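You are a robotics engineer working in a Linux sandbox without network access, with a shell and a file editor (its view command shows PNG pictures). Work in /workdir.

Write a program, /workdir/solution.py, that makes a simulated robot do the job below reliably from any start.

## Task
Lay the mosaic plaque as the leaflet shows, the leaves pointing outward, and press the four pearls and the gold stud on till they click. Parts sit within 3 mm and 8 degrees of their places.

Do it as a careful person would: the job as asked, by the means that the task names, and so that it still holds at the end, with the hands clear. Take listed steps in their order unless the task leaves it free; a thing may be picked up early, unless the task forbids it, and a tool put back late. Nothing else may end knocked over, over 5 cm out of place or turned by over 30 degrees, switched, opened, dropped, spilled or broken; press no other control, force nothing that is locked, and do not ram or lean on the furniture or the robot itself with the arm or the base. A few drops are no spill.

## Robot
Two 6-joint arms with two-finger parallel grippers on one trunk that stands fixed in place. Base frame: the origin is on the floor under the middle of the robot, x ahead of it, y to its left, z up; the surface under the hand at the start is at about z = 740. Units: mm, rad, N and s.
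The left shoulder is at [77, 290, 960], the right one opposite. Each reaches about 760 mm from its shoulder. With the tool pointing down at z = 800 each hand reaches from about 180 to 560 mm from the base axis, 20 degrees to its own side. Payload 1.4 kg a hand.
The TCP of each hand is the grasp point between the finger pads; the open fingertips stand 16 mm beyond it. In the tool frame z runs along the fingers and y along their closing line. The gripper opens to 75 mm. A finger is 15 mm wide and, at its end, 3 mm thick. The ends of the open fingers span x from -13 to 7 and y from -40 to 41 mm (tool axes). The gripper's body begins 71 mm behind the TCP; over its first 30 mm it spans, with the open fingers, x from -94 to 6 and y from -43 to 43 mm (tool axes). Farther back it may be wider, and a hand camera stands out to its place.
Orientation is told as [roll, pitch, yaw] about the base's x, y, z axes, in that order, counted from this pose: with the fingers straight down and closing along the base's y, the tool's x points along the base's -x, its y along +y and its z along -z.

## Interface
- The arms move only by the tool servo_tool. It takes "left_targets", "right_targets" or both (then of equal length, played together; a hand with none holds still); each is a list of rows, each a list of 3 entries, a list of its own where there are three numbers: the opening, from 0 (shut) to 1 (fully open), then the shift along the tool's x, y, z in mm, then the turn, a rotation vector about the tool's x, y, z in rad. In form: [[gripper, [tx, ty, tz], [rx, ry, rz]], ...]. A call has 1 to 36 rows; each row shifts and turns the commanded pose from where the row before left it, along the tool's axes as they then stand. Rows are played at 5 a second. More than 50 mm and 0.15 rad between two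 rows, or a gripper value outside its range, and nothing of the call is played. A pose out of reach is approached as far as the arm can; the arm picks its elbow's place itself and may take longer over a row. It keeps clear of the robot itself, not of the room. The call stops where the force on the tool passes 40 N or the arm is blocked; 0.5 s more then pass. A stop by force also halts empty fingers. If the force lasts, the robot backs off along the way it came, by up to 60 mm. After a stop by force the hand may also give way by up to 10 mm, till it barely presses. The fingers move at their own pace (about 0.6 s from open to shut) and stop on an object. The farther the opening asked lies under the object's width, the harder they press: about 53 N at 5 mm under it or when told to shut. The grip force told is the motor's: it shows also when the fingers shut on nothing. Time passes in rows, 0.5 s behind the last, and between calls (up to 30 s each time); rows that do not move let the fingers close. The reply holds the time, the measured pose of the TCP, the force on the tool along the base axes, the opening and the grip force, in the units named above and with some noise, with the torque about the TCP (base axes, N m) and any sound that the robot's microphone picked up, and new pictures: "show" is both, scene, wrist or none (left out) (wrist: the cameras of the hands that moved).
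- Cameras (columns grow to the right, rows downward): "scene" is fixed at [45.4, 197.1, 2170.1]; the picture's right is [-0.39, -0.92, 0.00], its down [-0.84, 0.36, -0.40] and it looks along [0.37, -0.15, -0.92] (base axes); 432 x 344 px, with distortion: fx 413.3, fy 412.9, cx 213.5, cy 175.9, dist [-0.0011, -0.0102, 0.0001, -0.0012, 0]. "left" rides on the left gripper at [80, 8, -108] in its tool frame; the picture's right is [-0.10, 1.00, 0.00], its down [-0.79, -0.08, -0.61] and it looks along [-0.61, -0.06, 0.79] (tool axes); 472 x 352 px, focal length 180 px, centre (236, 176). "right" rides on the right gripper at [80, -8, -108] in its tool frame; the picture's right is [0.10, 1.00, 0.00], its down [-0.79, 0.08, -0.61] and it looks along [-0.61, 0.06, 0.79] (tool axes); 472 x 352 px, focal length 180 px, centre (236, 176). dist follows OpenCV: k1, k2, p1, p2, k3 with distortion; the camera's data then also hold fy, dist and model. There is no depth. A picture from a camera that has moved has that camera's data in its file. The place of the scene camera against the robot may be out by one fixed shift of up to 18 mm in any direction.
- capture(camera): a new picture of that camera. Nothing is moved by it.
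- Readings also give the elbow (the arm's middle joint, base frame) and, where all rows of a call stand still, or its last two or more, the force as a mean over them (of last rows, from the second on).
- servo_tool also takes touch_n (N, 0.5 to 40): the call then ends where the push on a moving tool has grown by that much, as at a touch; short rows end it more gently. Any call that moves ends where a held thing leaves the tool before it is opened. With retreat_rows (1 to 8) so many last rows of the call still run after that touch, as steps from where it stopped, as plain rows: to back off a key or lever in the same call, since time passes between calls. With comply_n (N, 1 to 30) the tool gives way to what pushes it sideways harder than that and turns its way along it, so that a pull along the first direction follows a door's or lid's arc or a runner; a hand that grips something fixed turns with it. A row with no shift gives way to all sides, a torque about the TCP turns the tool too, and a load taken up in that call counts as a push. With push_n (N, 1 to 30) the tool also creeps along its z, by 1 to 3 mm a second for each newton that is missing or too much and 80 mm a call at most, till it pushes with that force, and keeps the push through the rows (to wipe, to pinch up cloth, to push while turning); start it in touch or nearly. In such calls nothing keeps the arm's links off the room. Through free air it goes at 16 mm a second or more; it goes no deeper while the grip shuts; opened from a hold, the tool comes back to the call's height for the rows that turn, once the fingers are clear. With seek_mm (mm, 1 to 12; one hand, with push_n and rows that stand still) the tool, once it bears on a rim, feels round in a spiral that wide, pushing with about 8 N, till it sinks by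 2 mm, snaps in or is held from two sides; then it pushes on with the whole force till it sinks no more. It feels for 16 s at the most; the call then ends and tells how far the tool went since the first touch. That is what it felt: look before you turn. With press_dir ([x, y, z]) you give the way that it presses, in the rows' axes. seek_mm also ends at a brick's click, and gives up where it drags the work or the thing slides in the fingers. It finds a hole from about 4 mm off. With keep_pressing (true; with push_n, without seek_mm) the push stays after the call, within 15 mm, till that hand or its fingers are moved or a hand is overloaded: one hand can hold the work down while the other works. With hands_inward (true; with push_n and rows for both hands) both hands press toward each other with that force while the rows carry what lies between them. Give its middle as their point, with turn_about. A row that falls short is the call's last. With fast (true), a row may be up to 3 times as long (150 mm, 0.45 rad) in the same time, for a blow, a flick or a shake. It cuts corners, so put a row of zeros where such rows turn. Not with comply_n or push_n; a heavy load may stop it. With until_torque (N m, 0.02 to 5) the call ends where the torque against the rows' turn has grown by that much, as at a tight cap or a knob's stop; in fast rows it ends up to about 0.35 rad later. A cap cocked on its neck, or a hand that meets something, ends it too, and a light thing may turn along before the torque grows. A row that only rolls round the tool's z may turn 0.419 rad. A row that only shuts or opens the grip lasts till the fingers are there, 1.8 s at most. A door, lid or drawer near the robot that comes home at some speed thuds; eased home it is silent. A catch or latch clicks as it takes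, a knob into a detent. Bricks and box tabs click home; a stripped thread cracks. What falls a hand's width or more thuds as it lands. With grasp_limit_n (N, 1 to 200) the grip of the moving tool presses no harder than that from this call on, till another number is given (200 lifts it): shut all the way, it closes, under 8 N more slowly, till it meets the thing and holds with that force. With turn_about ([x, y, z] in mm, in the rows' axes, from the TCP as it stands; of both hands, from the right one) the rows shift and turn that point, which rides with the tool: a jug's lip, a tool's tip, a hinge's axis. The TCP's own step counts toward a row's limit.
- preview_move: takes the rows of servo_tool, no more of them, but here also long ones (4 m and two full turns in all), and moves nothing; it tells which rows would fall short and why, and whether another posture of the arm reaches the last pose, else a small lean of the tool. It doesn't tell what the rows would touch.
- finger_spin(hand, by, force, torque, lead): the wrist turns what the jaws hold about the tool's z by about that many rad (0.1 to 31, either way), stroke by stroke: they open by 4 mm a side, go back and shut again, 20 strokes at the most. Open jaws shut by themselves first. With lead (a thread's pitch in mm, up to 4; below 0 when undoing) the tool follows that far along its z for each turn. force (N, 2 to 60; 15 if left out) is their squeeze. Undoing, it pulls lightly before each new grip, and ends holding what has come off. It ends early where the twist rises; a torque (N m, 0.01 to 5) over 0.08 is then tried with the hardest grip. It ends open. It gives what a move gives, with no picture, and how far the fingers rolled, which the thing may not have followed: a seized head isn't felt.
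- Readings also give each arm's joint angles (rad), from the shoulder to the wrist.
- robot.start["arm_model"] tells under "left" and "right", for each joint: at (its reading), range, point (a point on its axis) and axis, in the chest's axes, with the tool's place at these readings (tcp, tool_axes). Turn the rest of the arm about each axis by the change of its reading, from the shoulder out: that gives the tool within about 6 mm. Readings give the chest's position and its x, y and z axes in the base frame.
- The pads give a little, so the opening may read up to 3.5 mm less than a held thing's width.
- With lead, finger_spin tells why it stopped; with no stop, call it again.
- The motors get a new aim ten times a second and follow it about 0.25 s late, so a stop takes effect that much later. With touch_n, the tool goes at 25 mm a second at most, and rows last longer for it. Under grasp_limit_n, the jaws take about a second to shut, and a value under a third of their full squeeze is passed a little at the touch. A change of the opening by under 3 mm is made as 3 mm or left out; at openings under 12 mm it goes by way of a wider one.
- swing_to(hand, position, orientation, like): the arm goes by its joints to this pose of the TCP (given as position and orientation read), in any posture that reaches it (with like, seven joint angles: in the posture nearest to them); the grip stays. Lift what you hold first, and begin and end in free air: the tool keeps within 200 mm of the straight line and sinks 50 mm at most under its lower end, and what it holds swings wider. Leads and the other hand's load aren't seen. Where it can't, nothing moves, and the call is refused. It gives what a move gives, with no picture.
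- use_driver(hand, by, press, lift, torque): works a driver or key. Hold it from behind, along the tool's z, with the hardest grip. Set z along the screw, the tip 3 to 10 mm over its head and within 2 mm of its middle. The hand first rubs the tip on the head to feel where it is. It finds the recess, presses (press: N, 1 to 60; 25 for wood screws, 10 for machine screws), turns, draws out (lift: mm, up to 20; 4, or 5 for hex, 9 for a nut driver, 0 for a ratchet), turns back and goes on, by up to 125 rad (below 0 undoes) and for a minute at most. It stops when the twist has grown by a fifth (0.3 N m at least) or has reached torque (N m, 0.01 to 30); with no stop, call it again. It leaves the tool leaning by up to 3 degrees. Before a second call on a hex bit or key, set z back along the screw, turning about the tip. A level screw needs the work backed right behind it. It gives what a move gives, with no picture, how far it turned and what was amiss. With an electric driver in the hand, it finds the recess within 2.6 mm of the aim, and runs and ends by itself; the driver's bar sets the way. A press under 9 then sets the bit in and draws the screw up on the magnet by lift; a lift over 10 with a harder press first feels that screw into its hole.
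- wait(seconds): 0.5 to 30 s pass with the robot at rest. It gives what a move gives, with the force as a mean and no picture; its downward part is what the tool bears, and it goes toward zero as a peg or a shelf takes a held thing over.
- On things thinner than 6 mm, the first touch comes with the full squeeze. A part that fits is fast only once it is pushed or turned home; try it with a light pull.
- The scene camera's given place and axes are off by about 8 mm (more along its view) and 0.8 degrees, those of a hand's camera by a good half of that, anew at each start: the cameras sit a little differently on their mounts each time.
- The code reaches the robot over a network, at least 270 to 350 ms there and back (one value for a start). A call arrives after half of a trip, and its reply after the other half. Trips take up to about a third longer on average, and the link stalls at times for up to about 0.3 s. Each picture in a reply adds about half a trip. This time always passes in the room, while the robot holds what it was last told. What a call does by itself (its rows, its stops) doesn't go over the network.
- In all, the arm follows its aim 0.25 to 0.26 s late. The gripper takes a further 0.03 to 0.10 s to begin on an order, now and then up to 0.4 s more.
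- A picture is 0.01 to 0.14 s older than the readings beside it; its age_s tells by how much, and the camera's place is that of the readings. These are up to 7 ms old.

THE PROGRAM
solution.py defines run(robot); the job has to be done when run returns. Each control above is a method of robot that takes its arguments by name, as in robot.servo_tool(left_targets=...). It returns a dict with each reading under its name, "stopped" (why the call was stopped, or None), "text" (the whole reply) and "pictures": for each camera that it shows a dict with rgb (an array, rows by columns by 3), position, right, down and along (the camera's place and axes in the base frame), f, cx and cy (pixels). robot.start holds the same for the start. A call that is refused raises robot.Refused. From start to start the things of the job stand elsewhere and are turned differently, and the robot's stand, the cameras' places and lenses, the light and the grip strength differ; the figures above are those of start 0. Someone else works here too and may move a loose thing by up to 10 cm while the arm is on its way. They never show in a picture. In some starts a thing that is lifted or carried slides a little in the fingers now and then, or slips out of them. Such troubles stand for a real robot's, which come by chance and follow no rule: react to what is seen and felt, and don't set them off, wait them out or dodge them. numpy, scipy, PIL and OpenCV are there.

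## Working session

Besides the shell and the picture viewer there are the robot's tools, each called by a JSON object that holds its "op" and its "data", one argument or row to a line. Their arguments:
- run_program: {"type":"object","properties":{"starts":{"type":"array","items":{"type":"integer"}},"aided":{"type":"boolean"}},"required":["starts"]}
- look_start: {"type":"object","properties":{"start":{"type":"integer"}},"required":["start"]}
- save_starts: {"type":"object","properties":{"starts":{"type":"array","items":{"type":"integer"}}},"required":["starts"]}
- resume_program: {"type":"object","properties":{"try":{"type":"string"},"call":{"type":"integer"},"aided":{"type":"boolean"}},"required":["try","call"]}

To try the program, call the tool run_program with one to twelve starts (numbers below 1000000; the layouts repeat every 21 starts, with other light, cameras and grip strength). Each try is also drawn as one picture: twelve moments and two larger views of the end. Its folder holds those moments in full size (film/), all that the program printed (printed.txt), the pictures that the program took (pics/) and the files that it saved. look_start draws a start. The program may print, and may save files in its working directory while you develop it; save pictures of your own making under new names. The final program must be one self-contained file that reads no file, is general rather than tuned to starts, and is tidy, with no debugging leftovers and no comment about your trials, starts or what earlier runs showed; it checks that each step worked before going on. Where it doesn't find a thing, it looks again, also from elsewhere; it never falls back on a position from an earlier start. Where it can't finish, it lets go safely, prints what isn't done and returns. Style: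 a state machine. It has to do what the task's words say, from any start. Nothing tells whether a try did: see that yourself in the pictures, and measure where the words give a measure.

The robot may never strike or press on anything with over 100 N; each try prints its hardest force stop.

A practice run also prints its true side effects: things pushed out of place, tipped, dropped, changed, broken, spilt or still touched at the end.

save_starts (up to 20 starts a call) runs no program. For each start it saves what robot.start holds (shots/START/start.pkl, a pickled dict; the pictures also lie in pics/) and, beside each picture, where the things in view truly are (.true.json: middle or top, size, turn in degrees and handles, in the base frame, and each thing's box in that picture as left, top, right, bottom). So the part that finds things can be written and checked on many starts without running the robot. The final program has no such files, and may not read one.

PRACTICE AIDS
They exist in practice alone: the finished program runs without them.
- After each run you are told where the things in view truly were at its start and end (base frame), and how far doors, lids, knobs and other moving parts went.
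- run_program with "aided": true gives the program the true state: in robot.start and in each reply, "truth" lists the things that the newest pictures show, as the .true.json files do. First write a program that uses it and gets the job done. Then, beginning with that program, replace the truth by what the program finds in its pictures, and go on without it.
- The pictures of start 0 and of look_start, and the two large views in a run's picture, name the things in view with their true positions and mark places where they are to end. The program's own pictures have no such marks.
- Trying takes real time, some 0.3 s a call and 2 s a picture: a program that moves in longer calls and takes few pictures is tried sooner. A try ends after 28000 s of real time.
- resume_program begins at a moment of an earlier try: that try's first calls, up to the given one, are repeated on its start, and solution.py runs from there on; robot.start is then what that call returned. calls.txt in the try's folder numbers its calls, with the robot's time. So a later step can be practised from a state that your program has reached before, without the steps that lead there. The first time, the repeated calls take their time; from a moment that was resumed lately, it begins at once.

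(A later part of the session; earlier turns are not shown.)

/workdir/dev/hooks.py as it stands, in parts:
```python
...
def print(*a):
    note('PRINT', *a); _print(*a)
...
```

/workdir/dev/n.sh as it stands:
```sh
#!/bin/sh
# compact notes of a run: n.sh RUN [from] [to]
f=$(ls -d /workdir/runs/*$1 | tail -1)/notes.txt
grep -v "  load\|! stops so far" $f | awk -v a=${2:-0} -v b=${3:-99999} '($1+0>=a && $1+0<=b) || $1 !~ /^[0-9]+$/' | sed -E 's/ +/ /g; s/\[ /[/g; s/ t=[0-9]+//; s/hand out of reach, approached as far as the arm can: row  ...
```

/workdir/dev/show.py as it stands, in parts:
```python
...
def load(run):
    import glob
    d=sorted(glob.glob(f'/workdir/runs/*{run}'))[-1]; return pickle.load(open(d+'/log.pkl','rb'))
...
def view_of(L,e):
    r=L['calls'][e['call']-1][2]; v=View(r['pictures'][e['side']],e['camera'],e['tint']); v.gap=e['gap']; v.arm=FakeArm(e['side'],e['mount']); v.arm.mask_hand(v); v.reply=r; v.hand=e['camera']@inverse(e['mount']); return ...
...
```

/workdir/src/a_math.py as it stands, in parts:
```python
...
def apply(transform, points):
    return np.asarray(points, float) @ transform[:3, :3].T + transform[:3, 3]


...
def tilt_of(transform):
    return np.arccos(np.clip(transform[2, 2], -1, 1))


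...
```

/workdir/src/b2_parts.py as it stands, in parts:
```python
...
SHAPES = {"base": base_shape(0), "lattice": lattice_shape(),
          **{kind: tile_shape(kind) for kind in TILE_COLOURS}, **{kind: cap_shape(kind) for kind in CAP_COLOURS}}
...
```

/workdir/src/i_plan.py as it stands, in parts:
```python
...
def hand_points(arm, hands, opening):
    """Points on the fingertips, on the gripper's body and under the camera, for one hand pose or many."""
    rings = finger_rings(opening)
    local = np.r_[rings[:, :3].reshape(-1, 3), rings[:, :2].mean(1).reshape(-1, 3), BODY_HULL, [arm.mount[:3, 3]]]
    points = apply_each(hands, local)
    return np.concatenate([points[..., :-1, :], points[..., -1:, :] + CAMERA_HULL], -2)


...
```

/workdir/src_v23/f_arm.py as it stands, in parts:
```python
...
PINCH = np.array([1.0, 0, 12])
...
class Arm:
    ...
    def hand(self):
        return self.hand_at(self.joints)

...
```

```bash
cd /workdir; cat src/g_find.py src/h_scout.py
```

```text
# ---------------------------------------------------------------------------
# Finding and following the parts in the hand cameras' pictures
# ---------------------------------------------------------------------------

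# The share of a part's edges that must match: to follow it, to take it for new, and to measure it in the fingers.
LEAST_SCORE = {**dict.fromkeys(TILE_COLOURS, 0.62), **dict.fromkeys(CAP_COLOURS, 0.5), "base": 0.55, "lattice": 0.65}
NEW_SCORE = {**dict.fromkeys(TILE_COLOURS, 0.76), **dict.fromkeys(CAP_COLOURS, 0.7)}
HELD_SCORE = {**dict.fromkeys(TILE_COLOURS, 0.42), "lattice": 0.55}
LEAST_EDGES = {**dict.fromkeys(PLATES, 50), **dict.fromkeys(TILE_COLOURS, 30), **dict.fromkeys(CAP_COLOURS, 9)}
MAP_STEP = 3.0
MAP_GRID = np.stack(np.meshgrid(np.arange(120, 820, MAP_STEP), np.arange(-600, 700, MAP_STEP), indexing="ij"), -1)


def plate_guesses(view, kind):
    """Poses at which the base's or the lattice's pattern best matches the picture as seen from above."""
    height = TABLE + BASE_HEIGHT + (LATTICE_HEIGHT + 1) * (kind == "lattice")
    points = np.c_[MAP_GRID.reshape(-1, 2), np.full(MAP_GRID.size // 2, height)]
    where = view.project(points).reshape(MAP_GRID.shape).astype(np.float32)
    red, green, blue = cv2.split(cv2.remap(view.rgb, where, None, cv2.INTER_LINEAR) + 1)
    seen = view.shows(points).reshape(red.shape)
    pattern = np.zeros((111, 111), np.float32)

    def paint(outlines, value):
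        cv2.fillPoly(pattern, [np.round((o[:, 1::-1] / MAP_STEP + 55) * 8).astype(np.int32) for o in outlines], value, shift=3)

    if kind == "base":
        feature = np.clip((np.sqrt(red * blue) / green - 1.35) / 0.15, -1, 1)
        paint([square(BASE_SIDE + 30)], -1)
        paint([square(BASE_SIDE)], 1)
    else:
        feature = np.clip((np.minimum(green, blue) - 155) / 35, -1, 1)
        paint([square(LATTICE_SIDE + 14)], -1)
        paint([SHAPES[kind].vertices[loop] for loop in SHAPES[kind].loops[-1]], 1)
    yaws = np.arange(-45, 45, 4)
    scores = np.array([cv2.filter2D(feature * seen, -1, cv2.warpAffine(
        pattern, cv2.getRotationMatrix2D((55, 55), float(yaw), 1), pattern.shape)) for yaw in yaws])
    best, guesses = scores.max(0), []
    for _ in range(3):
        i, j = np.unravel_index(np.argmax(best), best.shape)
        if best[i, j] > 0.15 * np.abs(pattern).sum():
            z = height - LATTICE_HEIGHT * (kind == "lattice")
            guesses.append(flat_pose(*MAP_GRID[i, j], z, np.radians(yaws[np.argmax(scores[:, i, j])])))
        cv2.circle(best, (int(j), int(i)), 8, 0, -1)
    return guesses


def fit_bias(view, thing, depth=0.0):
    """The covariance of the error that a fit shares among all its edges; it is greatest along the line of sight."""
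    sight = apply(inverse(thing.pose), view.camera[:3, 3]) - thing.shape.middle
    distance = np.linalg.norm(sight)
    blur = 0.25 * distance / view.focal / (BASE_SIDE if thing.kind in PLATES else 14 if thing.kind in CAP_COLOURS else 40)
    noise = np.diag(np.square([0.0006 * distance] * 3 + [blur * (4 if thing.kind in CAP_COLOURS else 1.3)] * 3))
    noise[:3, :3] += np.outer(sight, sight) * max(blur, depth / distance) ** 2
    about = twist_map(pose(thing.shape.middle))
    return about @ noise @ about.T


def stages_for(view, place, doubt, size):
    pixels = (np.sqrt(np.trace(doubt[:3, :3])) + size * np.sqrt(np.trace(doubt[3:, 3:]))) * view.focal
    pixels /= np.linalg.norm(view.camera[:3, 3] - place[:3, 3])
    return FINE if pixels < 2 else COARSE if pixels < 7 or size < 50 else WIDE


# For each small part: the range of hue in degrees, of saturation, and of the area that it shows in square mm.
BLOBS = {"leaf": ((95, 205), (0.15, 1), (150, 1800)), "clover": ((245, 312), (0.08, 1), (150, 1800)),
         "pegged": ((-6, 19), (0.42, 1), (110, 1500)), "daisy": ((44, 66), (0.45, 1), (110, 1500)),
         "stud": ((26, 54), (0.6, 1), (100, 520)), "pearl": ((-30, 330), (0, 0.24), (70, 380))}


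def blob_points(view, kind, base, lattice):
    """Places on the table that show about the colour and the size of a small part."""
    hues, saturations, areas = BLOBS[kind]
    hue, saturation, value = cv2.split(cv2.cvtColor(cv2.GaussianBlur(view.rgb, (0, 0), 0.8), cv2.COLOR_RGB2HSV))
    mask = (((hue - hues[0]) % 360 <= hues[1] - hues[0]) & (saturation >= saturations[0]) & (saturation <= saturations[1])
            & (value > 60) & (view.hidden == 0)).astype(np.uint8)
    if lattice and kind == "pearl":
        sketch = Sketch(view, [(lattice.shape, lattice.pose, 1)], np.zeros(2), view.size)
        bars = cv2.resize(sketch.image, view.size, interpolation=cv2.INTER_NEAREST)
        mask[cv2.dilate(bars, np.ones((3, 3), np.uint8)) > 0] = 0
    mask = cv2.morphologyEx(mask, cv2.MORPH_OPEN, np.ones((2, 2), np.uint8))
    mask = cv2.morphologyEx(mask, cv2.MORPH_CLOSE, np.ones((3, 3) if kind == "pearl" else (5, 5), np.uint8))
    points = []
    for contour in cv2.findContours(mask, cv2.RETR_EXTERNAL, cv2.CHAIN_APPROX_NONE)[0]:
        moments = cv2.moments(cv2.convexHull(contour))
        if moments["m00"] < 12:
            continue
        pixel = np.array([moments["m10"], moments["m01"]]) / moments["m00"] - 1
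        point = view.on_plane(pixel, TABLE + BASE_HEIGHT + 8)
        if not base or np.abs(apply(inverse(base.pose), point)[:2]).max() > BASE_SIDE / 2:
            point = view.on_plane(pixel, TABLE + BOARD + 3)
        local = apply(inverse(view.camera), point)
        area = (moments["m00"] + len(contour) / 2) * local[2] ** 3 / np.linalg.norm(local) / view.focal ** 2
        if areas[0] < area < areas[1] and np.linalg.norm(local) < 420:
            points.append(point)
    return points


def cap_pose(centre, tilt, heading=0.0):
    """A pearl or the stud with its dome tilted from straight up toward the heading."""
    return flat_pose(*centre, heading) @ pose(axes=rotation((0, tilt, 0))) @ pose(-CAP_MIDDLE)


def cap_slack(view, place, slack):
    """A cap's faint outline could be matched at any size and tilt, so a fit is held near those that are expected."""
    sight = unit(apply(inverse(place), view.camera[:3, 3]) - CAP_MIDDLE)
    rows = np.r_[[np.r_[sight, np.cross(CAP_MIDDLE, sight)] / 2.5], np.c_[np.zeros((2, 3)), place[:2, :3]] / 0.05]
    return np.linalg.inv(np.linalg.inv(slack) + rows.T @ rows)


def hole_support(view, place):
    """How well the picture bears out a cap's hole: 1 for a dark spot, below 0 for none, 0 if it faces away."""
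    def brightness(radius):
        pixels = view.project(apply(place, np.c_[circle(radius, 12), np.zeros(12)])).astype(np.float32)
        return cv2.remap(view.rgb, pixels[None], None, cv2.INTER_LINEAR)[0].max(1)

    if unit(place[:3, 3] - view.camera[:3, 3]) @ place[:3, 2] < 0.3:
        return 0.0
    return np.clip((0.9 - brightness(1.2).min() / np.percentile(brightness(5.5), 25)) / 0.25, -0.3, 1)


def cap_fit(view, kind, centre, others=(), known=None):
    """The best fit of a cap whose middle is near the given point, in any of the ways in which it can rest.

    Where the picture leaves it open, a pose that is known beforehand wins, or else the upright one.
    """
    def fit_from(guess):
        slack = cap_slack(view, guess, np.diag(np.square([4, 4, 4, 0.25, 0.25, 0.01])))
        return fit_pose([(view, SHAPES[kind])], guess, slack, COARSE[1:], others)

    def doubt(fit):
        return fit.misfit - 0.25 * hole_support(view, fit.pose) + 0.03 * (fit is not first) + 0.03 * (fit.pose[2, 2] < 0.9)

    first = fit_from(cap_pose(centre, 0) if known is None else known)
    if first.score < 0.45 and known is None:
        return first
    # Guesses are turned about the middle of the cap's bulk, which lies a little toward its foot.
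    centre = apply(first.pose, CAP_MIDDLE - 1.1 * UP)
    fits = sorted((fit_from(cap_pose(centre, tilt, heading) @ pose(1.1 * UP)) for tilt in CAP_TILTS
                   for heading in (np.arange(10) * np.pi / 5 if 0 < tilt < np.pi else [0])), key=doubt)
    return min([first] + fits[:1] + [fit_from(fit.pose) for fit in fits[:3]], key=doubt)


def tile_fit(view, kind, centre, others=()):
    """The best fit of a tile that stands about upright near the given point."""
    sights, slack = [(view, SHAPES[kind])], (5, 5, 4, 0.15, 0.15, 0.4)
    fits = [fit_pose(sights, flat_pose(*centre - 4 * UP, yaw), slack, COARSE[:3], others) for yaw in np.radians([0, 30, 60])]
    best = min(fits, key=lambda fit: fit.misfit).pose
    turns = range(4 if kind == "leaf" else 1)
    return min((fit_pose(sights, best @ flat_pose(0, 0, 0, k * np.pi / 2), slack, COARSE[1:], others) for k in turns),
               key=lambda fit: fit.misfit)


def plate_fit(view, kind, others=()):
    fits = [fit_pose([(view, SHAPES[kind])], guess, (15, 15, 15, 0.05, 0.05, 0.08), WIDE[2:], others)
            for guess in plate_guesses(view, kind)]
    return max(fits, key=lambda fit: fit.score, default=Fit(np.eye(4)))


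GROUND_STEP = 2.0
GROUND_ORIGIN = np.array([100.0, -620])
GROUND = np.stack(np.meshgrid(np.arange(360), np.arange(660), indexing="ij"), -1) * GROUND_STEP + GROUND_ORIGIN

# The ways in which a tile may lie on its cell: in it, on its rim, or with one edge on the rim.
RESTS = [np.eye(4), pose(LATTICE_HEIGHT * UP)] + [pose(2.5 * UP, rotation((*axis, 0))) for axis in square(0.206)]


def ground_cells(points):
    cells = np.round((points[..., :2] - GROUND_ORIGIN) / GROUND_STEP).astype(int)
    return np.clip(cells[..., 0], 0, GROUND.shape[0] - 1), np.clip(cells[..., 1], 0, GROUND.shape[1] - 1)


def middle_of(thing):
    return apply(thing.pose, thing.shape.middle)


def distance_to(view, thing):
    return np.linalg.norm(middle_of(thing) - view.camera[:3, 3])


def share_shown(view, thing):
    return view.shows(apply(thing.pose, thing.shape.edge_points[::7])).mean()


class Scout:
    """Keeps the world up to date from each picture: follows known parts and adds new ones."""

    def __init__(self, world):
        self.world = world
        self.laid = {}
        self.leads = []
        self.woodness = np.zeros(GROUND.shape[:2], np.float32)
        self.obstacles = []

    def parts(self):
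        """The followed things, and the small parts that are laid on them."""
        return self.world.things + [Thing(seat.kind, place) for seat, place in self.laid_poses().items()]

    def laid_poses(self):
        return {seat: self.world.find(seat.carrier).pose @ offset for seat, offset in self.laid.items()}

    def sits(self, view, seat):
        """A vote on whether the picture shows a laid tile flat in its cell: 1 if so, below 0 if not, else 0."""
        tile, offset = Thing(seat.kind, self.laid_poses()[seat]), self.laid.pop(seat)
        others = self.surroundings(view, tile)
        self.laid[seat] = offset
        if self.world.find(seat.carrier).last_view is not view or share_shown(view, tile) < 0.55 or distance_to(view, tile) > 260:
            return 0
        sights = [(view, TILE_TOPS[seat.kind])]
        flat = fit_pose(sights, tile.pose, (0.4, 0.4, 0.2, 0.005, 0.005, 0.012), FINE, others, 1.5)
        free = min((fit_pose(sights, tile.pose @ rest, (1.5, 1.5, 3, 0.08, 0.08, 0.04), COARSE[1:2] + FINE, others, 1.5,
                             tile.pose @ pose(1.5 * UP)) for rest in RESTS), key=lambda fit: fit.misfit)
        if max(flat.score, free.score) < 0.48:
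            return -0.5
        off = inverse(tile.pose) @ free.pose
        signs = int(tilt_of(off) > 0.085 or off[2, 3] > 3) + int(flat.score < free.score - 0.085)
        return 1 - signs

    def surroundings(self, view, thing):
        """The bodies that may overlap the thing in the picture."""
        def cone(part):
            return unit(middle_of(part) - view.camera[:3, 3]), np.arcsin(min(part.shape.radius / distance_to(view, part), 1))

        sight, spread = cone(thing)
        parts = [(part, 1) for part in self.parts() if part is not thing]
        if view.arm.load and view.arm.load is not thing:
            view.arm.load.pose = view.camera @ inverse(view.arm.mount) @ view.arm.load.grip
            parts.append((view.arm.load, 2))
        return [(part.shape, part.pose, rank) for part, rank in parts
                if np.arccos(min(cone(part)[0] @ sight, 1)) < spread + cone(part)[1]]

    def study(self, view, focus=None):
        things = sorted(self.world.things, key=lambda t: (t.kind not in PLATES, t is not focus, distance_to(view, t)))
        followed = 0
        for thing in things:
            plate, shown = thing.kind in PLATES, share_shown(view, thing)
            if shown < (0.15 if plate else 0.3 if thing is focus else 0.9) or distance_to(view, thing) > (500 if plate else 330):
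                continue
            if self.follow(view, thing):
                followed += 1
            elif plate and not view.arm.calibrated:
                self.follow(view, thing, self.plate_guess(view, thing))
            elif not plate and not thing.placed:
                thing.trust -= 2
                if thing.trust < 0:
                    self.forget(thing)
            if followed >= 6 and not plate:
                break
        self.discover(view)

    def follow(self, view, thing, guess=None):
        """Fit the thing where it is expected, and take the fit in if it is sound."""
        doubt = self.world.doubt(view.arm.side, view.joints, thing.pose, thing)
        slack = 4 * doubt + np.diag(np.square([0.5] * 3 + [0.5 / thing.shape.radius] * 3))
        if thing.kind in CAP_COLOURS:
            slack = cap_slack(view, thing.pose, slack)
        stages = stages_for(view, thing.pose, doubt, thing.shape.radius)
        fit = fit_pose([(view, thing.shape)], thing.pose if guess is None else guess, slack, stages,
                       self.surroundings(view, thing), prior=thing.pose)
        moved = pose_step(inverse(thing.pose) @ fit.pose)
        noise = fit_bias(view, thing)
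        sound = fit.score > LEAST_SCORE[thing.kind] and fit.count > LEAST_EDGES[thing.kind]
        if not sound or moved @ np.linalg.solve(doubt + noise, moved) > 40:
            return False
        self.world.observe(view.arm.side, view.joints, thing, fit, noise)
        thing.trust, thing.last_view = min(thing.trust + 1, 3), view
        self.rest(thing)
        view.camera = self.world.camera(view.arm.side, view.joints)
        return True

    def on_plaque(self, thing):
        base = self.world.find("base")
        return bool(base) and np.abs(apply(inverse(base.pose), middle_of(thing))[:2]).max() < BASE_SIDE / 2

    def rest(self, thing):
        """A small part that lies flat lies either on the table or on a board; the filter is told once it is plain which."""
        if thing.kind in PLATES or thing.levelled or self.on_plaque(thing):
            return
        if abs(wrap(tilt_of(thing.pose), np.pi / 2)) > (0.25 if thing.kind in CAP_COLOURS else 0.09):
            return
        middle, grounds = middle_of(thing), np.array([TABLE, TABLE + BOARD])
        around = self.woodness[ground_cells(middle[:2] + circle(thing.shape.radius + 4, 40))]
        board = np.mean(around[around != 0] < 0) if np.count_nonzero(around) > 15 else 0.4
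        foot = middle[2] - (CAP_RADII[thing.kind] if thing.lying else thing.shape.middle[2])
        misses = np.square((foot - grounds) / np.hypot(1.5, 1.5 * self.world.height_doubt(thing)))
        odds = (misses[0] - misses[1]) / 2 + np.clip(13 * (board - 0.4), -4, 4)
        if abs(odds) > 3.5 and misses[int(odds > 0)] < 12 and thing.trust > 1:
            self.world.level(thing, grounds[int(odds > 0)])
            thing.levelled = True

    def plate_guess(self, view, plate):
        """Where the picture shows a plate, whatever the filter expects; None if it does not show it well."""
        lattice = self.world.find("lattice")
        stacked = lattice is not None and lattice.placed
        fit = plate_fit(view, "lattice" if stacked else plate.kind)
        if fit.score < (0.6 if self.laid else 0.8) or fit.count < 150 or share_shown(view, Thing(plate.kind, fit.pose)) < 0.55:
            return None
        return fit.pose @ flat_pose(0, 0, 0, np.round((yaw_of(plate.pose) - yaw_of(fit.pose)) / (np.pi / 2)) * np.pi / 2)

    def relocate(self, view, plate):
        """Look for a plate that has been moved, and move what lies on it along."""
        guess = self.plate_guess(view, plate)
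        if guess is None:
            return False
        shift = flat_pose(*guess[:2, 3], plate.position[2], yaw_of(guess)) @ inverse(flat_pose(*plate.position, yaw_of(plate.pose)))
        stack = [thing for thing in self.world.things if thing.placed or thing.kind == "base"]
        moved = stack if plate in stack else [plate]
        for thing in moved:
            thing.pose = shift @ thing.pose
        self.world.loosen(moved, (8, 8, 0, 0, 0, 0.06))
        return all([self.follow(view, thing) or thing is not plate for thing in moved])

    def discover(self, view):
        for kind in PLATES:
            if not self.world.find(kind) and not (view.arm.load and view.arm.load.kind == kind):
                fit = plate_fit(view, kind)
                if fit.score > 0.85 and fit.count > 250:
                    height = TABLE + BASE_HEIGHT + 2 * (kind == "lattice")
                    spread = (30, 30, 0.01, 0.001, 0.001, 0.2) if kind == "base" else (30, 30, 3, 0.02, 0.02, 0.2)
                    self.adopt(view, kind, flat_pose(*fit.pose[:2, 3], height, yaw_of(fit.pose)), spread, fit.pose)
        if not view.arm.calibrated:
            return
        self.map_ground(view)
        lattice, base = self.world.find("lattice"), self.world.find("base")
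        laid = [seat.kind for seat in self.laid]
        for kind in (kind for kind in BLOBS if laid.count(kind) < (1 if kind in ("pegged", "stud") else 4)):
            for point in blob_points(view, kind, base, lattice):
                if not self.explained(view, point) and not self.identify(view, kind, point):
                    self.add_lead(kind, point)

    def identify(self, view, kind, point):
        others = self.surroundings(view, Thing(kind, pose(point)))
        fit = (cap_fit if kind in CAP_COLOURS else tile_fit)(view, kind, point, others)
        found = Thing(kind, fit.pose)
        if (fit.score < NEW_SCORE[kind] or fit.count < 1.5 * LEAST_EDGES[kind]
                or share_shown(view, found) < 0.9 or distance_to(view, found) > 310):
            return False
        return self.adopt(view, kind, fit.pose, (8, 8, 8, 0.2, 0.2, 0.2))

    def review(self, view, cap):
        """From close by it shows better which way up a cap is; if it was mistaken, it is taken in anew."""
        fit = cap_fit(view, cap.kind, middle_of(cap), self.surroundings(view, cap), cap.pose)
        if fit.score < NEW_SCORE[cap.kind] or fit.pose[:3, 2] @ cap.pose[:3, 2] > 0.87:
            return False
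        self.world.remove(cap)
        self.adopt(view, cap.kind, fit.pose, (4, 4, 4, 0.2, 0.2, 0.2))
        return True

    def adopt(self, view, kind, place, spread, guess=None):
        thing = self.world.add(kind, place, spread)
        thing.trust = 0
        if not self.follow(view, thing, guess):
            self.world.remove(thing)
        return thing in self.world.things

    def add_lead(self, kind, point):
        """Remember a place that is worth a closer look if a part of this kind is missing."""
        if np.all(point[:2] > GROUND[50, 50]) and np.all(point[:2] < GROUND[-40, -30]):
            self.leads.append((kind, point))

    def forget(self, thing):
        if thing in self.world.things:
            self.world.remove(thing)
            self.add_lead(thing.kind, middle_of(thing))

    def explained(self, view, point):
        """Whether a known small part stands on the line of sight to the point."""
        sight = unit(point - view.camera[:3, 3])
        return any(np.linalg.norm(np.cross(middle_of(part) - view.camera[:3, 3], sight)) < 0.75 * part.shape.radius
                   for part in self.parts() + [view.arm.load] * bool(view.arm.load) if part.kind not in PLATES)

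    def map_ground(self, view):
        """Count for each spot how often it showed the table's wood rather than a board."""
        near = np.linalg.norm(GROUND - view.camera[:2, 3], axis=2) < 260
        points = np.c_[GROUND[near], np.full(near.sum(), TABLE + 2)]
        shown = view.shows(points)
        column, row = np.round(view.project(points[shown])).astype(int).T
        red, green, blue = cv2.GaussianBlur(view.rgb, (0, 0), 1.2)[row, column].T + 1
        yellowness = np.log(green ** 2 / (red * blue))
        brown = (red > 1.25 * blue) & (red < 1.85 * blue) & (yellowness > -0.03) & (yellowness < 0.25)
        votes = np.zeros(len(points), np.float32)
        votes[shown] = brown * np.sign(yellowness - 0.08)
        self.woodness[near] = np.clip(self.woodness[near] + votes, -3, 3)

    def heights(self, without=None):
        """A map of how high the things on the table stand; what is not known as bare table counts as a board."""
        bare = cv2.medianBlur((self.woodness > 0).astype(np.uint8), 5)
        heights = np.where(bare, TABLE, TABLE + BOARD).astype(np.float32)
        tops = list(self.obstacles)
        for part in self.parts():
            if part is not without:
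                points = apply(part.pose, part.shape.vertices)
                tops += [points[part.shape.loops[face][0]] for face in np.flatnonzero(part.shape.normals @ part.pose[2, :3] > 0.3)]
        for outline in sorted(tops, key=lambda outline: outline[:, 2].max()):
            cells = (outline[:, 1::-1] - GROUND_ORIGIN[::-1]) / GROUND_STEP
            cv2.fillPoly(heights, [np.round(cells * 8).astype(np.int32)], float(outline[:, 2].max()), shift=3)
        return heights
```

```bash
cd /workdir/dev; python3 show.py 025_start43 214:218,220,223,229,235,241,243,244,246 2.2 180
```

```text
(no output)
```

View /workdir/v/a.png

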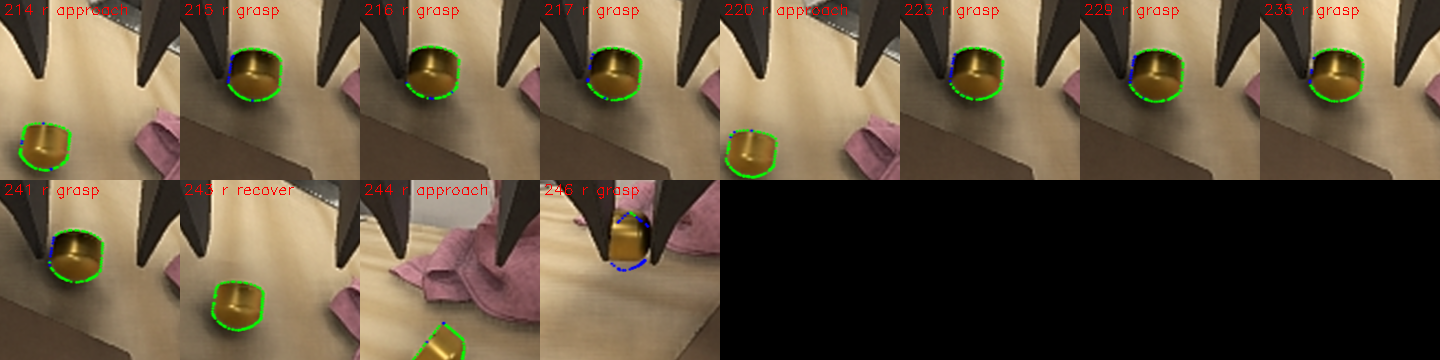

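```bash
cd /workdir/dev; cat > t80.py <<'E'
from show import *
np.set_printoptions(precision=1,suppress=True,linewidth=200)
L=load(sys.argv[1]); a,b=int(sys.argv[2]),int(sys.argv[3]); kind=sys.argv[4]
for e in L['views']:
    if a<=e['call']<=b and e['state'] in('grasp','approach'):
        v=view_of(L,e); r=v.reply; s=e['side']
        T=[P for k,P,_ in e['parts'] if k==kind]
        if not T: continue
        P=min(T,key=lambda P:np.linalg.norm(P[:3,3]-v.hand[:3,3])); m=apply(P,SHAPES[kind].middle)
        pts=hand_points(v.arm,v.hand,v.gap); h=v.hand
        print(e['call'],s[0],e['state'][:3],'pinch',apply(h,PINCH),'part',m,'tilt %.0f'%(57.3*tilt_of(P)),'z',h[:3,2].round(2)*10,'x',h[:3,0].round(2)*10,'low %.1f cam %.0f body %.0f'%(pts[:24,2].min(),pts[-5:,2].min(),pts[-9:-5,2].min()),'F',np.array(r[s+'_ft_force']))
E
python3 t80.py 025_start43 214 244 stud; python3 t80.py 025_start24 239 289 stud; cd ..; python3 - <<'E'
import cv2,glob,numpy as np
f=sorted(glob.glob('runs/025_start43/film/*'))+sorted(glob.glob('runs/025_start24/film/*'))
print(f[8:12],f[20:])
ims=[cv2.imread(f[i]) for i in (9,10,21,22)]
cv2.imwrite('v/a.png',np.vstack([np.hstack(ims[:2]),np.hstack(ims[2:])]))
E
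```

```text
214 r app pinch [665.9 -27.6 791.7] part [669.4 -28.2 748.8] tilt 122 z [ 5.   4.5 -7.4] x [ 0.8 -8.8 -4.8] low 776.8 cam 826 body 875 F [3.9 1.4 0.3]
215 r gra pinch [671.5 -28.  757.1] part [669.4 -28.1 748.8] tilt 122 z [ 5.1  4.5 -7.4] x [ 0.8 -8.8 -4.8] low 742.1 cam 791 body 840 F [1.7 0.5 0.7]
216 r gra pinch [672.5 -28.6 757.1] part [669.4 -28.1 748.8] tilt 122 z [ 5.1  4.5 -7.4] x [ 0.9 -8.8 -4.7] low 741.9 cam 791 body 839 F [3.  0.7 1.1]
217 r gra pinch [671.6 -28.5 757.3] part [669.4 -28.1 748.8] tilt 122 z [ 5.1  4.6 -7.3] x [ 1.  -8.7 -4.8] low 742.0 cam 790 body 839 F [3.7 1.2 1.1]
220 r app pinch [669.2 -26.8 796.6] part [669.4 -28.1 748.8] tilt 122 z [ 5.   4.6 -7.4] x [ 0.9 -8.7 -4.8] low 781.8 cam 830 body 880 F [-4.6 -2.9  0.3]
221 r gra pinch [669.5 -27.9 757.7] part [669.4 -28.1 748.8] tilt 122 z [ 5.   4.5 -7.4] x [ 0.9 -8.8 -4.7] low 742.8 cam 791 body 840 F [-0.4 -1.1  1.3]
222 r gra pinch [670.9 -28.9 757.1] part [669.4 -28.1 748.8] tilt 122 z [ 5.   4.5 -7.3] x [ 1.  -8.8 -4.7] low 742.2 cam 790 body 839 F [ 0.7 -0.4  1.2]
223 r gra pinch [670.8 -29.  757. ] part [669.4 -28.1 748.8] tilt 122 z [ 5.   4.5 -7.4] x [ 0.9 -8.7 -4.8] low 742.1 cam 790 body 840 F [-4.9 -1.7  1.8]
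226 r app pinch [665.9 -30.1 791.3] part [669.4 -28.1 748.8] tilt 122 z [ 4.9  4.5 -7.5] x [ 0.9 -8.8 -4.7] low 776.7 cam 827 body 875 F [-3.2 -1.1 -0.7]
227 r gra pinch [669.9 -27.9 757.1] part [669.4 -28.1 748.8] tilt 122 z [ 5.   4.6 -7.4] x [ 1.  -8.7 -4.8] low 742.2 cam 790 body 840 F [-5.6 -2.8  1.4]
228 r gra pinch [671.2 -27.6 757. ] part [669.5 -28.1 748.8] tilt 122 z [ 5.   4.5 -7.4] x [ 1.  -8.8 -4.7] low 742.2 cam 791 body 839 F [4.4 1.3 1.3]
229 r gra pinch [670.8 -28.  757.2] part [669.5 -28.1 748.8] tilt 122 z [ 5.   4.6 -7.3] x [ 1.  -8.7 -4.8] low 742.4 cam 791 body 840 F [4.9 2.3 0.4]
232 r app pinch [667.8 -27.9 792.7] part [669.5 -28.1 748.8] tilt 122 z [ 4.9  4.5 -7.5] x [ 0.9 -8.8 -4.7] low 778.3 cam 828 body 876 F [ 1.6  1.5 -1.2]
233 r gra pinch [669.7 -27.2 757.1] part [669.5 -28.1 748.8] tilt 122 z [ 4.9  4.6 -7.4] x [ 1.  -8.7 -4.8] low 742.6 cam 791 body 840 F [-2.3 -0.6  0.2]
234 r gra pinch [671.1 -27.9 757.1] part [669.5 -28.1 748.8] tilt 122 z [ 5.   4.6 -7.3] x [ 1.  -8.7 -4.8] low 742.5 cam 790 body 840 F [5.4 2.8 0.9]
235 r gra pinch [671.  -27.8 757. ] part [669.5 -28.1 748.8] tilt 122 z [ 5.   4.6 -7.4] x [ 1.  -8.7 -4.7] low 742.4 cam 791 body 839 F [3.1 1.5 1.1]
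238 r app pinch [668.6 -28.9 795. ] part [669.6 -28.1 748.8] tilt 122 z [ 4.9  4.6 -7.4] x [ 1.1 -8.7 -4.7] low 779.9 cam 829 body 878 F [-1.1 -0.6  0.5]
239 r gra pinch [670.4 -27.4 757.3] part [669.6 -28.1 748.7] tilt 122 z [ 5.   4.6 -7.4] x [ 1.  -8.7 -4.7] low 742.3 cam 791 body 840 F [-2.3 -1.4  1.2]
240 r gra pinch [670.8 -27.8 757.3] part [669.6 -28.1 748.7] tilt 122 z [ 5.   4.6 -7.3] x [ 1.1 -8.7 -4.8] low 742.2 cam 790 body 840 F [1.2 0.3 2.3]
241 r gra pinch [671.  -27.9 757.4] part [669.6 -28.1 748.7] tilt 122 z [ 5.   4.6 -7.4] x [ 1.1 -8.7 -4.7] low 742.3 cam 791 body 840 F [-12.9  -4.9   4.2]
244 r app pinch [670.4 -28.3 792. ] part [669.6 -28.1 748.7] tilt 122 z [ 6.5  2.7 -7.2] x [-6.6 -2.8 -7. ] low 785.3 cam 802 body 919 F [-3.7 -2.1  0.7]
239 l app pinch [610.3  73.5 794.5] part [612.5  72.6 748.8] tilt 123 z [ 4.6  0.4 -8.8] x [-0.9 10.   0. ] low 782.0 cam 883 body 835 F [0.5 0.2 0.5]
240 l gra pinch [611.9  72.2 754.6] part [612.6  72.7 748.7] tilt 124 z [ 4.8  0.3 -8.8] x [-0.6 10.   0. ] low 741.9 cam 842 body 794 F [-1.9  0.9 -0.5]
241 l gra pinch [610.9  73.2 755.3] part [612.7  72.7 748.7] tilt 124 z [ 4.7  0.6 -8.8] x [-0.9 10.   0.2] low 742.6 cam 844 body 793 F [ 4.6 -3.4 -1.1]
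242 l gra pinch [612.1  72.9 755.4] part [612.7  72.6 748.7] tilt 125 z [ 4.8  0.6 -8.8] x [-0.7 10.   0.3] low 742.5 cam 845 body 791 F [-1.5  1.5  0.5]
245 l app pinch [611.3  72.3 792.7] part [612.8  72.6 748.7] tilt 125 z [ 4.6 -0.5 -8.9] x [-0.2 10.  -0.7] low 779.6 cam 875 body 842 F [ 1.2  0.1 -0.6]
246 l gra pinch [611.5  73.1 754.9] part [612.9  72.7 748.6] tilt 125 z [ 4.7 -0.5 -8.8] x [-0.3 10.  -0.7] low 742.4 cam 837 body 804 F [-1.3  0.9  0.1]
247 l gra pinch [612.1  73.  755.2] part [613.   72.7 748.5] tilt 125 z [ 4.7 -0.4 -8.8] x [-0.4 10.  -0.6] low 742.5 cam 837 body 803 F [ 1.7 -0.9  1.3]
248 l gra pinch [611.8  74.3 754.9] part [613.   72.7 748.5] tilt 126 z [ 4.7 -0.2 -8.8] x [-0.5 10.  -0.5] low 742.4 cam 838 body 801 F [-3.1  0.7  0.9]
251 l app pinch [610.8  73.1 792.6] part [613.   72.6 748.5] tilt 126 z [ 4.5 -0.2 -8.9] x [-0.7 10.  -0.5] low 779.9 cam 877 body 841 F [-3.6  2.2  0.6]
252 l gra pinch [612.3  73.  755.6] part [613.1  72.6 748.5] tilt 126 z [ 4.6 -0.2 -8.9] x [-0.6 10.  -0.5] low 742.7 cam 840 body 803 F [-1.8  1.3 -0.8]
253 l gra pinch [612.8  72.3 756. ] part [613.2  72.6 748.4] tilt 126 z [ 4.6 -0.1 -8.9] x [-0.7 10.  -0.5] low 743.1 cam 840 body 803 F [ 1.4 -0.2  0.8]
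254 l gra pinch [612.6  72.  756.1] part [613.3  72.6 748.4] tilt 127 z [ 4.6  0.  -8.9] x [-0.8 10.  -0.4] low 743.3 cam 841 body 802 F [-1.9  0.5  1.9]
260 r app pinch [609.2  75.4 786.7] part [613.3  72.4 748.3] tilt 126 z [ 3.5  4.2 -8.4] x [-2.6  9.   3.4] low 773.0 cam 883 body 788 F [-4.1 -2.5  0.7]
261 r gra pinch [612.7  73.9 756.9] part [613.3  72.4 748.2] tilt 126 z [ 3.8  4.2 -8.2] x [-2.7  9.   3.4] low 742.6 cam 851 body 757 F [0.3 0.1 0.9]
262 r gra pinch [612.9  74.1 756.7] part [613.3  72.4 748.2] tilt 126 z [ 3.8  4.1 -8.3] x [-2.6  9.1  3.3] low 742.6 cam 851 body 757 F [-1.9 -1.4  2.5]
263 r gra pinch [613.2  73.8 756.5] part [613.3  72.3 748.2] tilt 125 z [ 3.9  4.1 -8.3] x [-2.6  9.1  3.3] low 742.3 cam 851 body 757 F [-9.6 -5.4  4. ]
267 l app pinch [612.1  74.  791.3] part [613.4  72.2 748.1] tilt 125 z [ 4.6 -0.2 -8.9] x [-0.7 10.  -0.5] low 778.7 cam 875 body 839 F [ 1.7 -1.2  0.4]
268 l gra pinch [612.   71.7 755.8] part [613.5  72.3 748.1] tilt 125 z [ 4.6 -0.3 -8.9] x [-0.6 10.  -0.6] low 743.1 cam 839 body 804 F [-2.7  2.   1. ]
269 l gra pinch [612.   71.8 755.9] part [613.5  72.3 748.1] tilt 125 z [ 4.6 -0.3 -8.9] x [-0.6 10.  -0.6] low 743.2 cam 839 body 804 F [-0.4  0.3  1.1]
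270 l gra pinch [612.2  71.7 755.9] part [613.5  72.2 748.1] tilt 125 z [ 4.6 -0.2 -8.9] x [-0.7 10.  -0.5] low 743.3 cam 840 body 803 F [-1.5  0.2  2. ]
275 r app pinch [610.5  74.1 792.3] part [613.6  72.2 748.1] tilt 125 z [ 4.1  2.9 -8.7] x [-2.1  9.5  2.2] low 779.1 cam 883 body 808 F [-2.9 -1.6 -0.2]
276 r gra pinch [613.8  72.9 756.2] part [613.6  72.2 748.1] tilt 125 z [ 4.2  2.9 -8.6] x [-2.1  9.5  2.2] low 742.8 cam 846 body 771 F [-3.4 -1.8  0.7]
277 r gra pinch [613.6  73.  756.3] part [613.6  72.2 748.1] tilt 125 z [ 4.2  3.  -8.6] x [-2.1  9.5  2.3] low 742.9 cam 846 body 771 F [-3.2 -2.4  1.1]
278 r gra pinch [613.7  73.1 756.7] part [613.6  72.2 748. ] tilt 125 z [ 4.2  2.9 -8.6] x [-2.   9.5  2.2] low 743.3 cam 846 body 771 F [-1.2 -2.3  1.7]
282 l app pinch [612.1  75.3 788.4] part [613.6  72.2 748. ] tilt 125 z [ 4.6 -0.2 -8.9] x [-0.7 10.  -0.6] low 776.1 cam 872 body 837 F [-4.6  1.8  0.4]
283 l gra pinch [613.4  72.3 756.6] part [613.6  72.2 748. ] tilt 125 z [ 4.7 -0.3 -8.8] x [-0.6 10.  -0.6] low 744.0 cam 839 body 804 F [10.  -5.2  0.3]
284 l gra pinch [613.2  71.5 755.9] part [620.8  62.9 746.1] tilt 176 z [ 4.7 -0.3 -8.8] x [-0.6 10.  -0.7] low 743.3 cam 838 body 804 F [ 0.5 -1.3  2.5]
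285 l gra pinch [613.3  71.8 756.2] part [620.2  64.1 747.5] tilt 180 z [ 4.7 -0.3 -8.8] x [-0.6 10.  -0.6] low 743.6 cam 839 body 804 F [ 0.6 -0.2  2.2]
289 l app pinch [617.3  62.7 788.8] part [620.4  64.3 747.6] tilt 180 z [ 6.9  0.6 -7.2] x [-7.2 -0.6 -6.9] low 782.1 cam 796 body 916 F [-2.2  0.1 -0.4]
['runs/025_start43/film/08_822s.png', 'runs/025_start43/film/09_966s.png', 'runs/025_start43/film/10_1137s.png', 'runs/025_start43/film/11_1299s.png'] ['runs/025_start24/film/08_972s.png', 'runs/025_start24/film/09_1143s.png', 'runs/025_start24/film/10_1413s.png', 'runs/025_start24/film/11_1638s.png']
```

View /workdir/v/a.png

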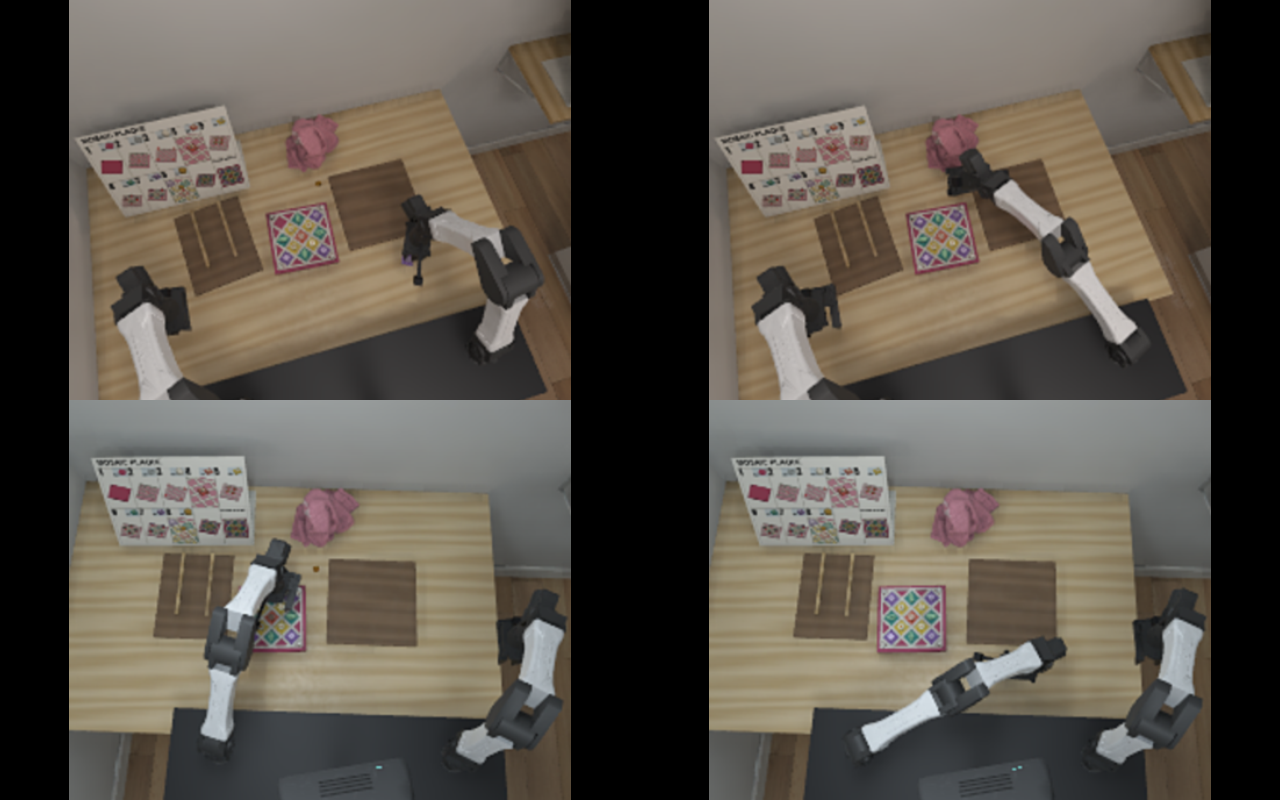

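```bash
cd /workdir; for s in 27; do W=330 dev/n.sh 025_start$s | sed -E 's/\{[0-9]+ sits[^}]*\}//g'; done
```

```text
 calibr>0
26 None: approa<27 grasp<28 carry<31 insert<32 {34 lower 0 [0.1 -0. 3.8 -0. ]} releas<34
35 lattice: approa<35 grasp<36 carry<38 insert<39 {41 lower 0 [0.5 -1.3 1.2 -0.1]} press<41 {42 ! heard: snap} releas<43
44 pearl: approa<44 grasp<45 carry<47 insert<48 {50 lower 0 [0.1 -0.1 0.9 -0.1]} press<50 {51 ! heard: snap} releas<52
53 pearl: approa<53 grasp<54 {57 PRINT grasp: the fingers do not get down beside the pearl} recove<57
59 pearl: approa<59 grasp<60 carry<62 insert<63 {65 lower 0 [-0.2 -0.1 1.3 -0.1]} press<65 {67 ! heard: snap} releas<68
69 pearl: approa<69 grasp<70 carry<72 find_p<73 carry<74 find_p<75 carry<76 find_p<77 carry<78 find_p<79 carry<80 find_p<81 carry<82 find_p<83 carry<84 find_p<85 carry<86 find_p<87 carry<88 find_p<89 carry<90 find_p<91 carry<92 find_p<93 carry<94 find_p<95 carry<96 find_p<97 carry<98 find_p<99 carry<100 find_p<101 carry<102 find
198 pearl: approa<198 grasp<199 carry<201 insert<202 {203 lower 0 [-0.8 -1.3 -0.3 -0.1]} releas<203 
204 pegged: approa<204 grasp<205 carry<207 insert<208 {209 lower 0 [-1.3 0.2 4.2 0. ]} {212 lower 1 [0.5 -0.6 0.3 0.6]} releas<212 
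213 daisy: approa<213 grasp<214 carry<216 insert<217 {218 lower 0 [-0.6 0.2 -0.4 0.2]} releas<218 
219 daisy: approa>220 grasp>221 carry>223 insert>224 {225 lower 0 [0.6 0.1 -0.9 0.2]} releas>225 
226 daisy: approa<227 grasp<229 carry<231 insert<232 {233 lower 0 [0.1 -0. -0.5 -0.1]} releas<233 
234 daisy: approa>235 grasp>236 carry>238 set_do>238
241 leaf: find_d>241
241 leaf: approa<242 grasp<244 carry<247 insert<248 {249 lower 0 [-0.1 0.2 -0.3 0.1]} releas<249 
250 leaf: approa>251 grasp>252 carry>254 set_do>254
258 leaf: find_d>258
258 leaf: approa<259 grasp<260 carry<262 insert<264 {267 lower 0 [-1.9 -0.1 -1.9 0.2]} releas<267  
269 leaf: approa>270 grasp>271 carry>273 set_do>273
277 leaf: find_d>277
278 leaf: approa<278 grasp<279 carry<281 insert<282 {283 lower 0 [0.3 -0. -0.8 -0.1]} releas<283 
284 leaf: approa>285 grasp>286 carry>288 set_do>288
291 leaf: find_d>291
291 leaf: approa<292 grasp<293 carry<295 insert<297 {298 lower 0 [-1. 0.9 3.1 -0.2]} {301 lower 1 [0.9 0. -0.9 0.8]} releas<301    
305 leaf: approa<305 grasp<306 carry<308 insert<309 {310 lower 0 [-1.1 0.5 0. 0. ]} releas<310 
311 clover: approa<311 grasp<312 carry<314 insert<315 {316 lower 0 [-2. 0.6 4.2 0.1]} {320 lower 1 [0.3 -0.4 -0.1 0.8]} releas<320 
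321 clover: approa>322 grasp>323 carry>325 insert>326 {327 lower 0 [-0.2 -1. -0.5 -0. ]} releas>327 
328 clover: approa>328 grasp>329 carry>331 insert>333 {336 lower 0 [0.9 1.5 -0.8 -0.2]} releas>336 
337 clover: inspec>337           {33
340 stud: approa<341 grasp<343 carry<345 insert<346 {348 lower 0 [0.3 0.1 2.1 0.2]} press<348 {349 ! heard: snap} releas<350
351 stud: finish<351 {352 PRINT The plaque is laid.} {352 PRINT calls 352 views 290 cpu 134}
```

```bash
cd /workdir/dev; python3 show.py 025_start27 73,74,75,188:198 0.8; W=3000 ./n.sh 025_start27 180 198
```

```text
 carry<180 find_p<181 carry<182 find_p<183 carry<184 find_p<185 carry<186 find_p<187 carry<188 find_p<189 carry<190 find_p<191 carry<192 insert<193 {195 lower 0 [0.8 1. 1.4 0.1]} press<195 {196 ! heard: snap} releas<197
198 pearl: approa<198
```

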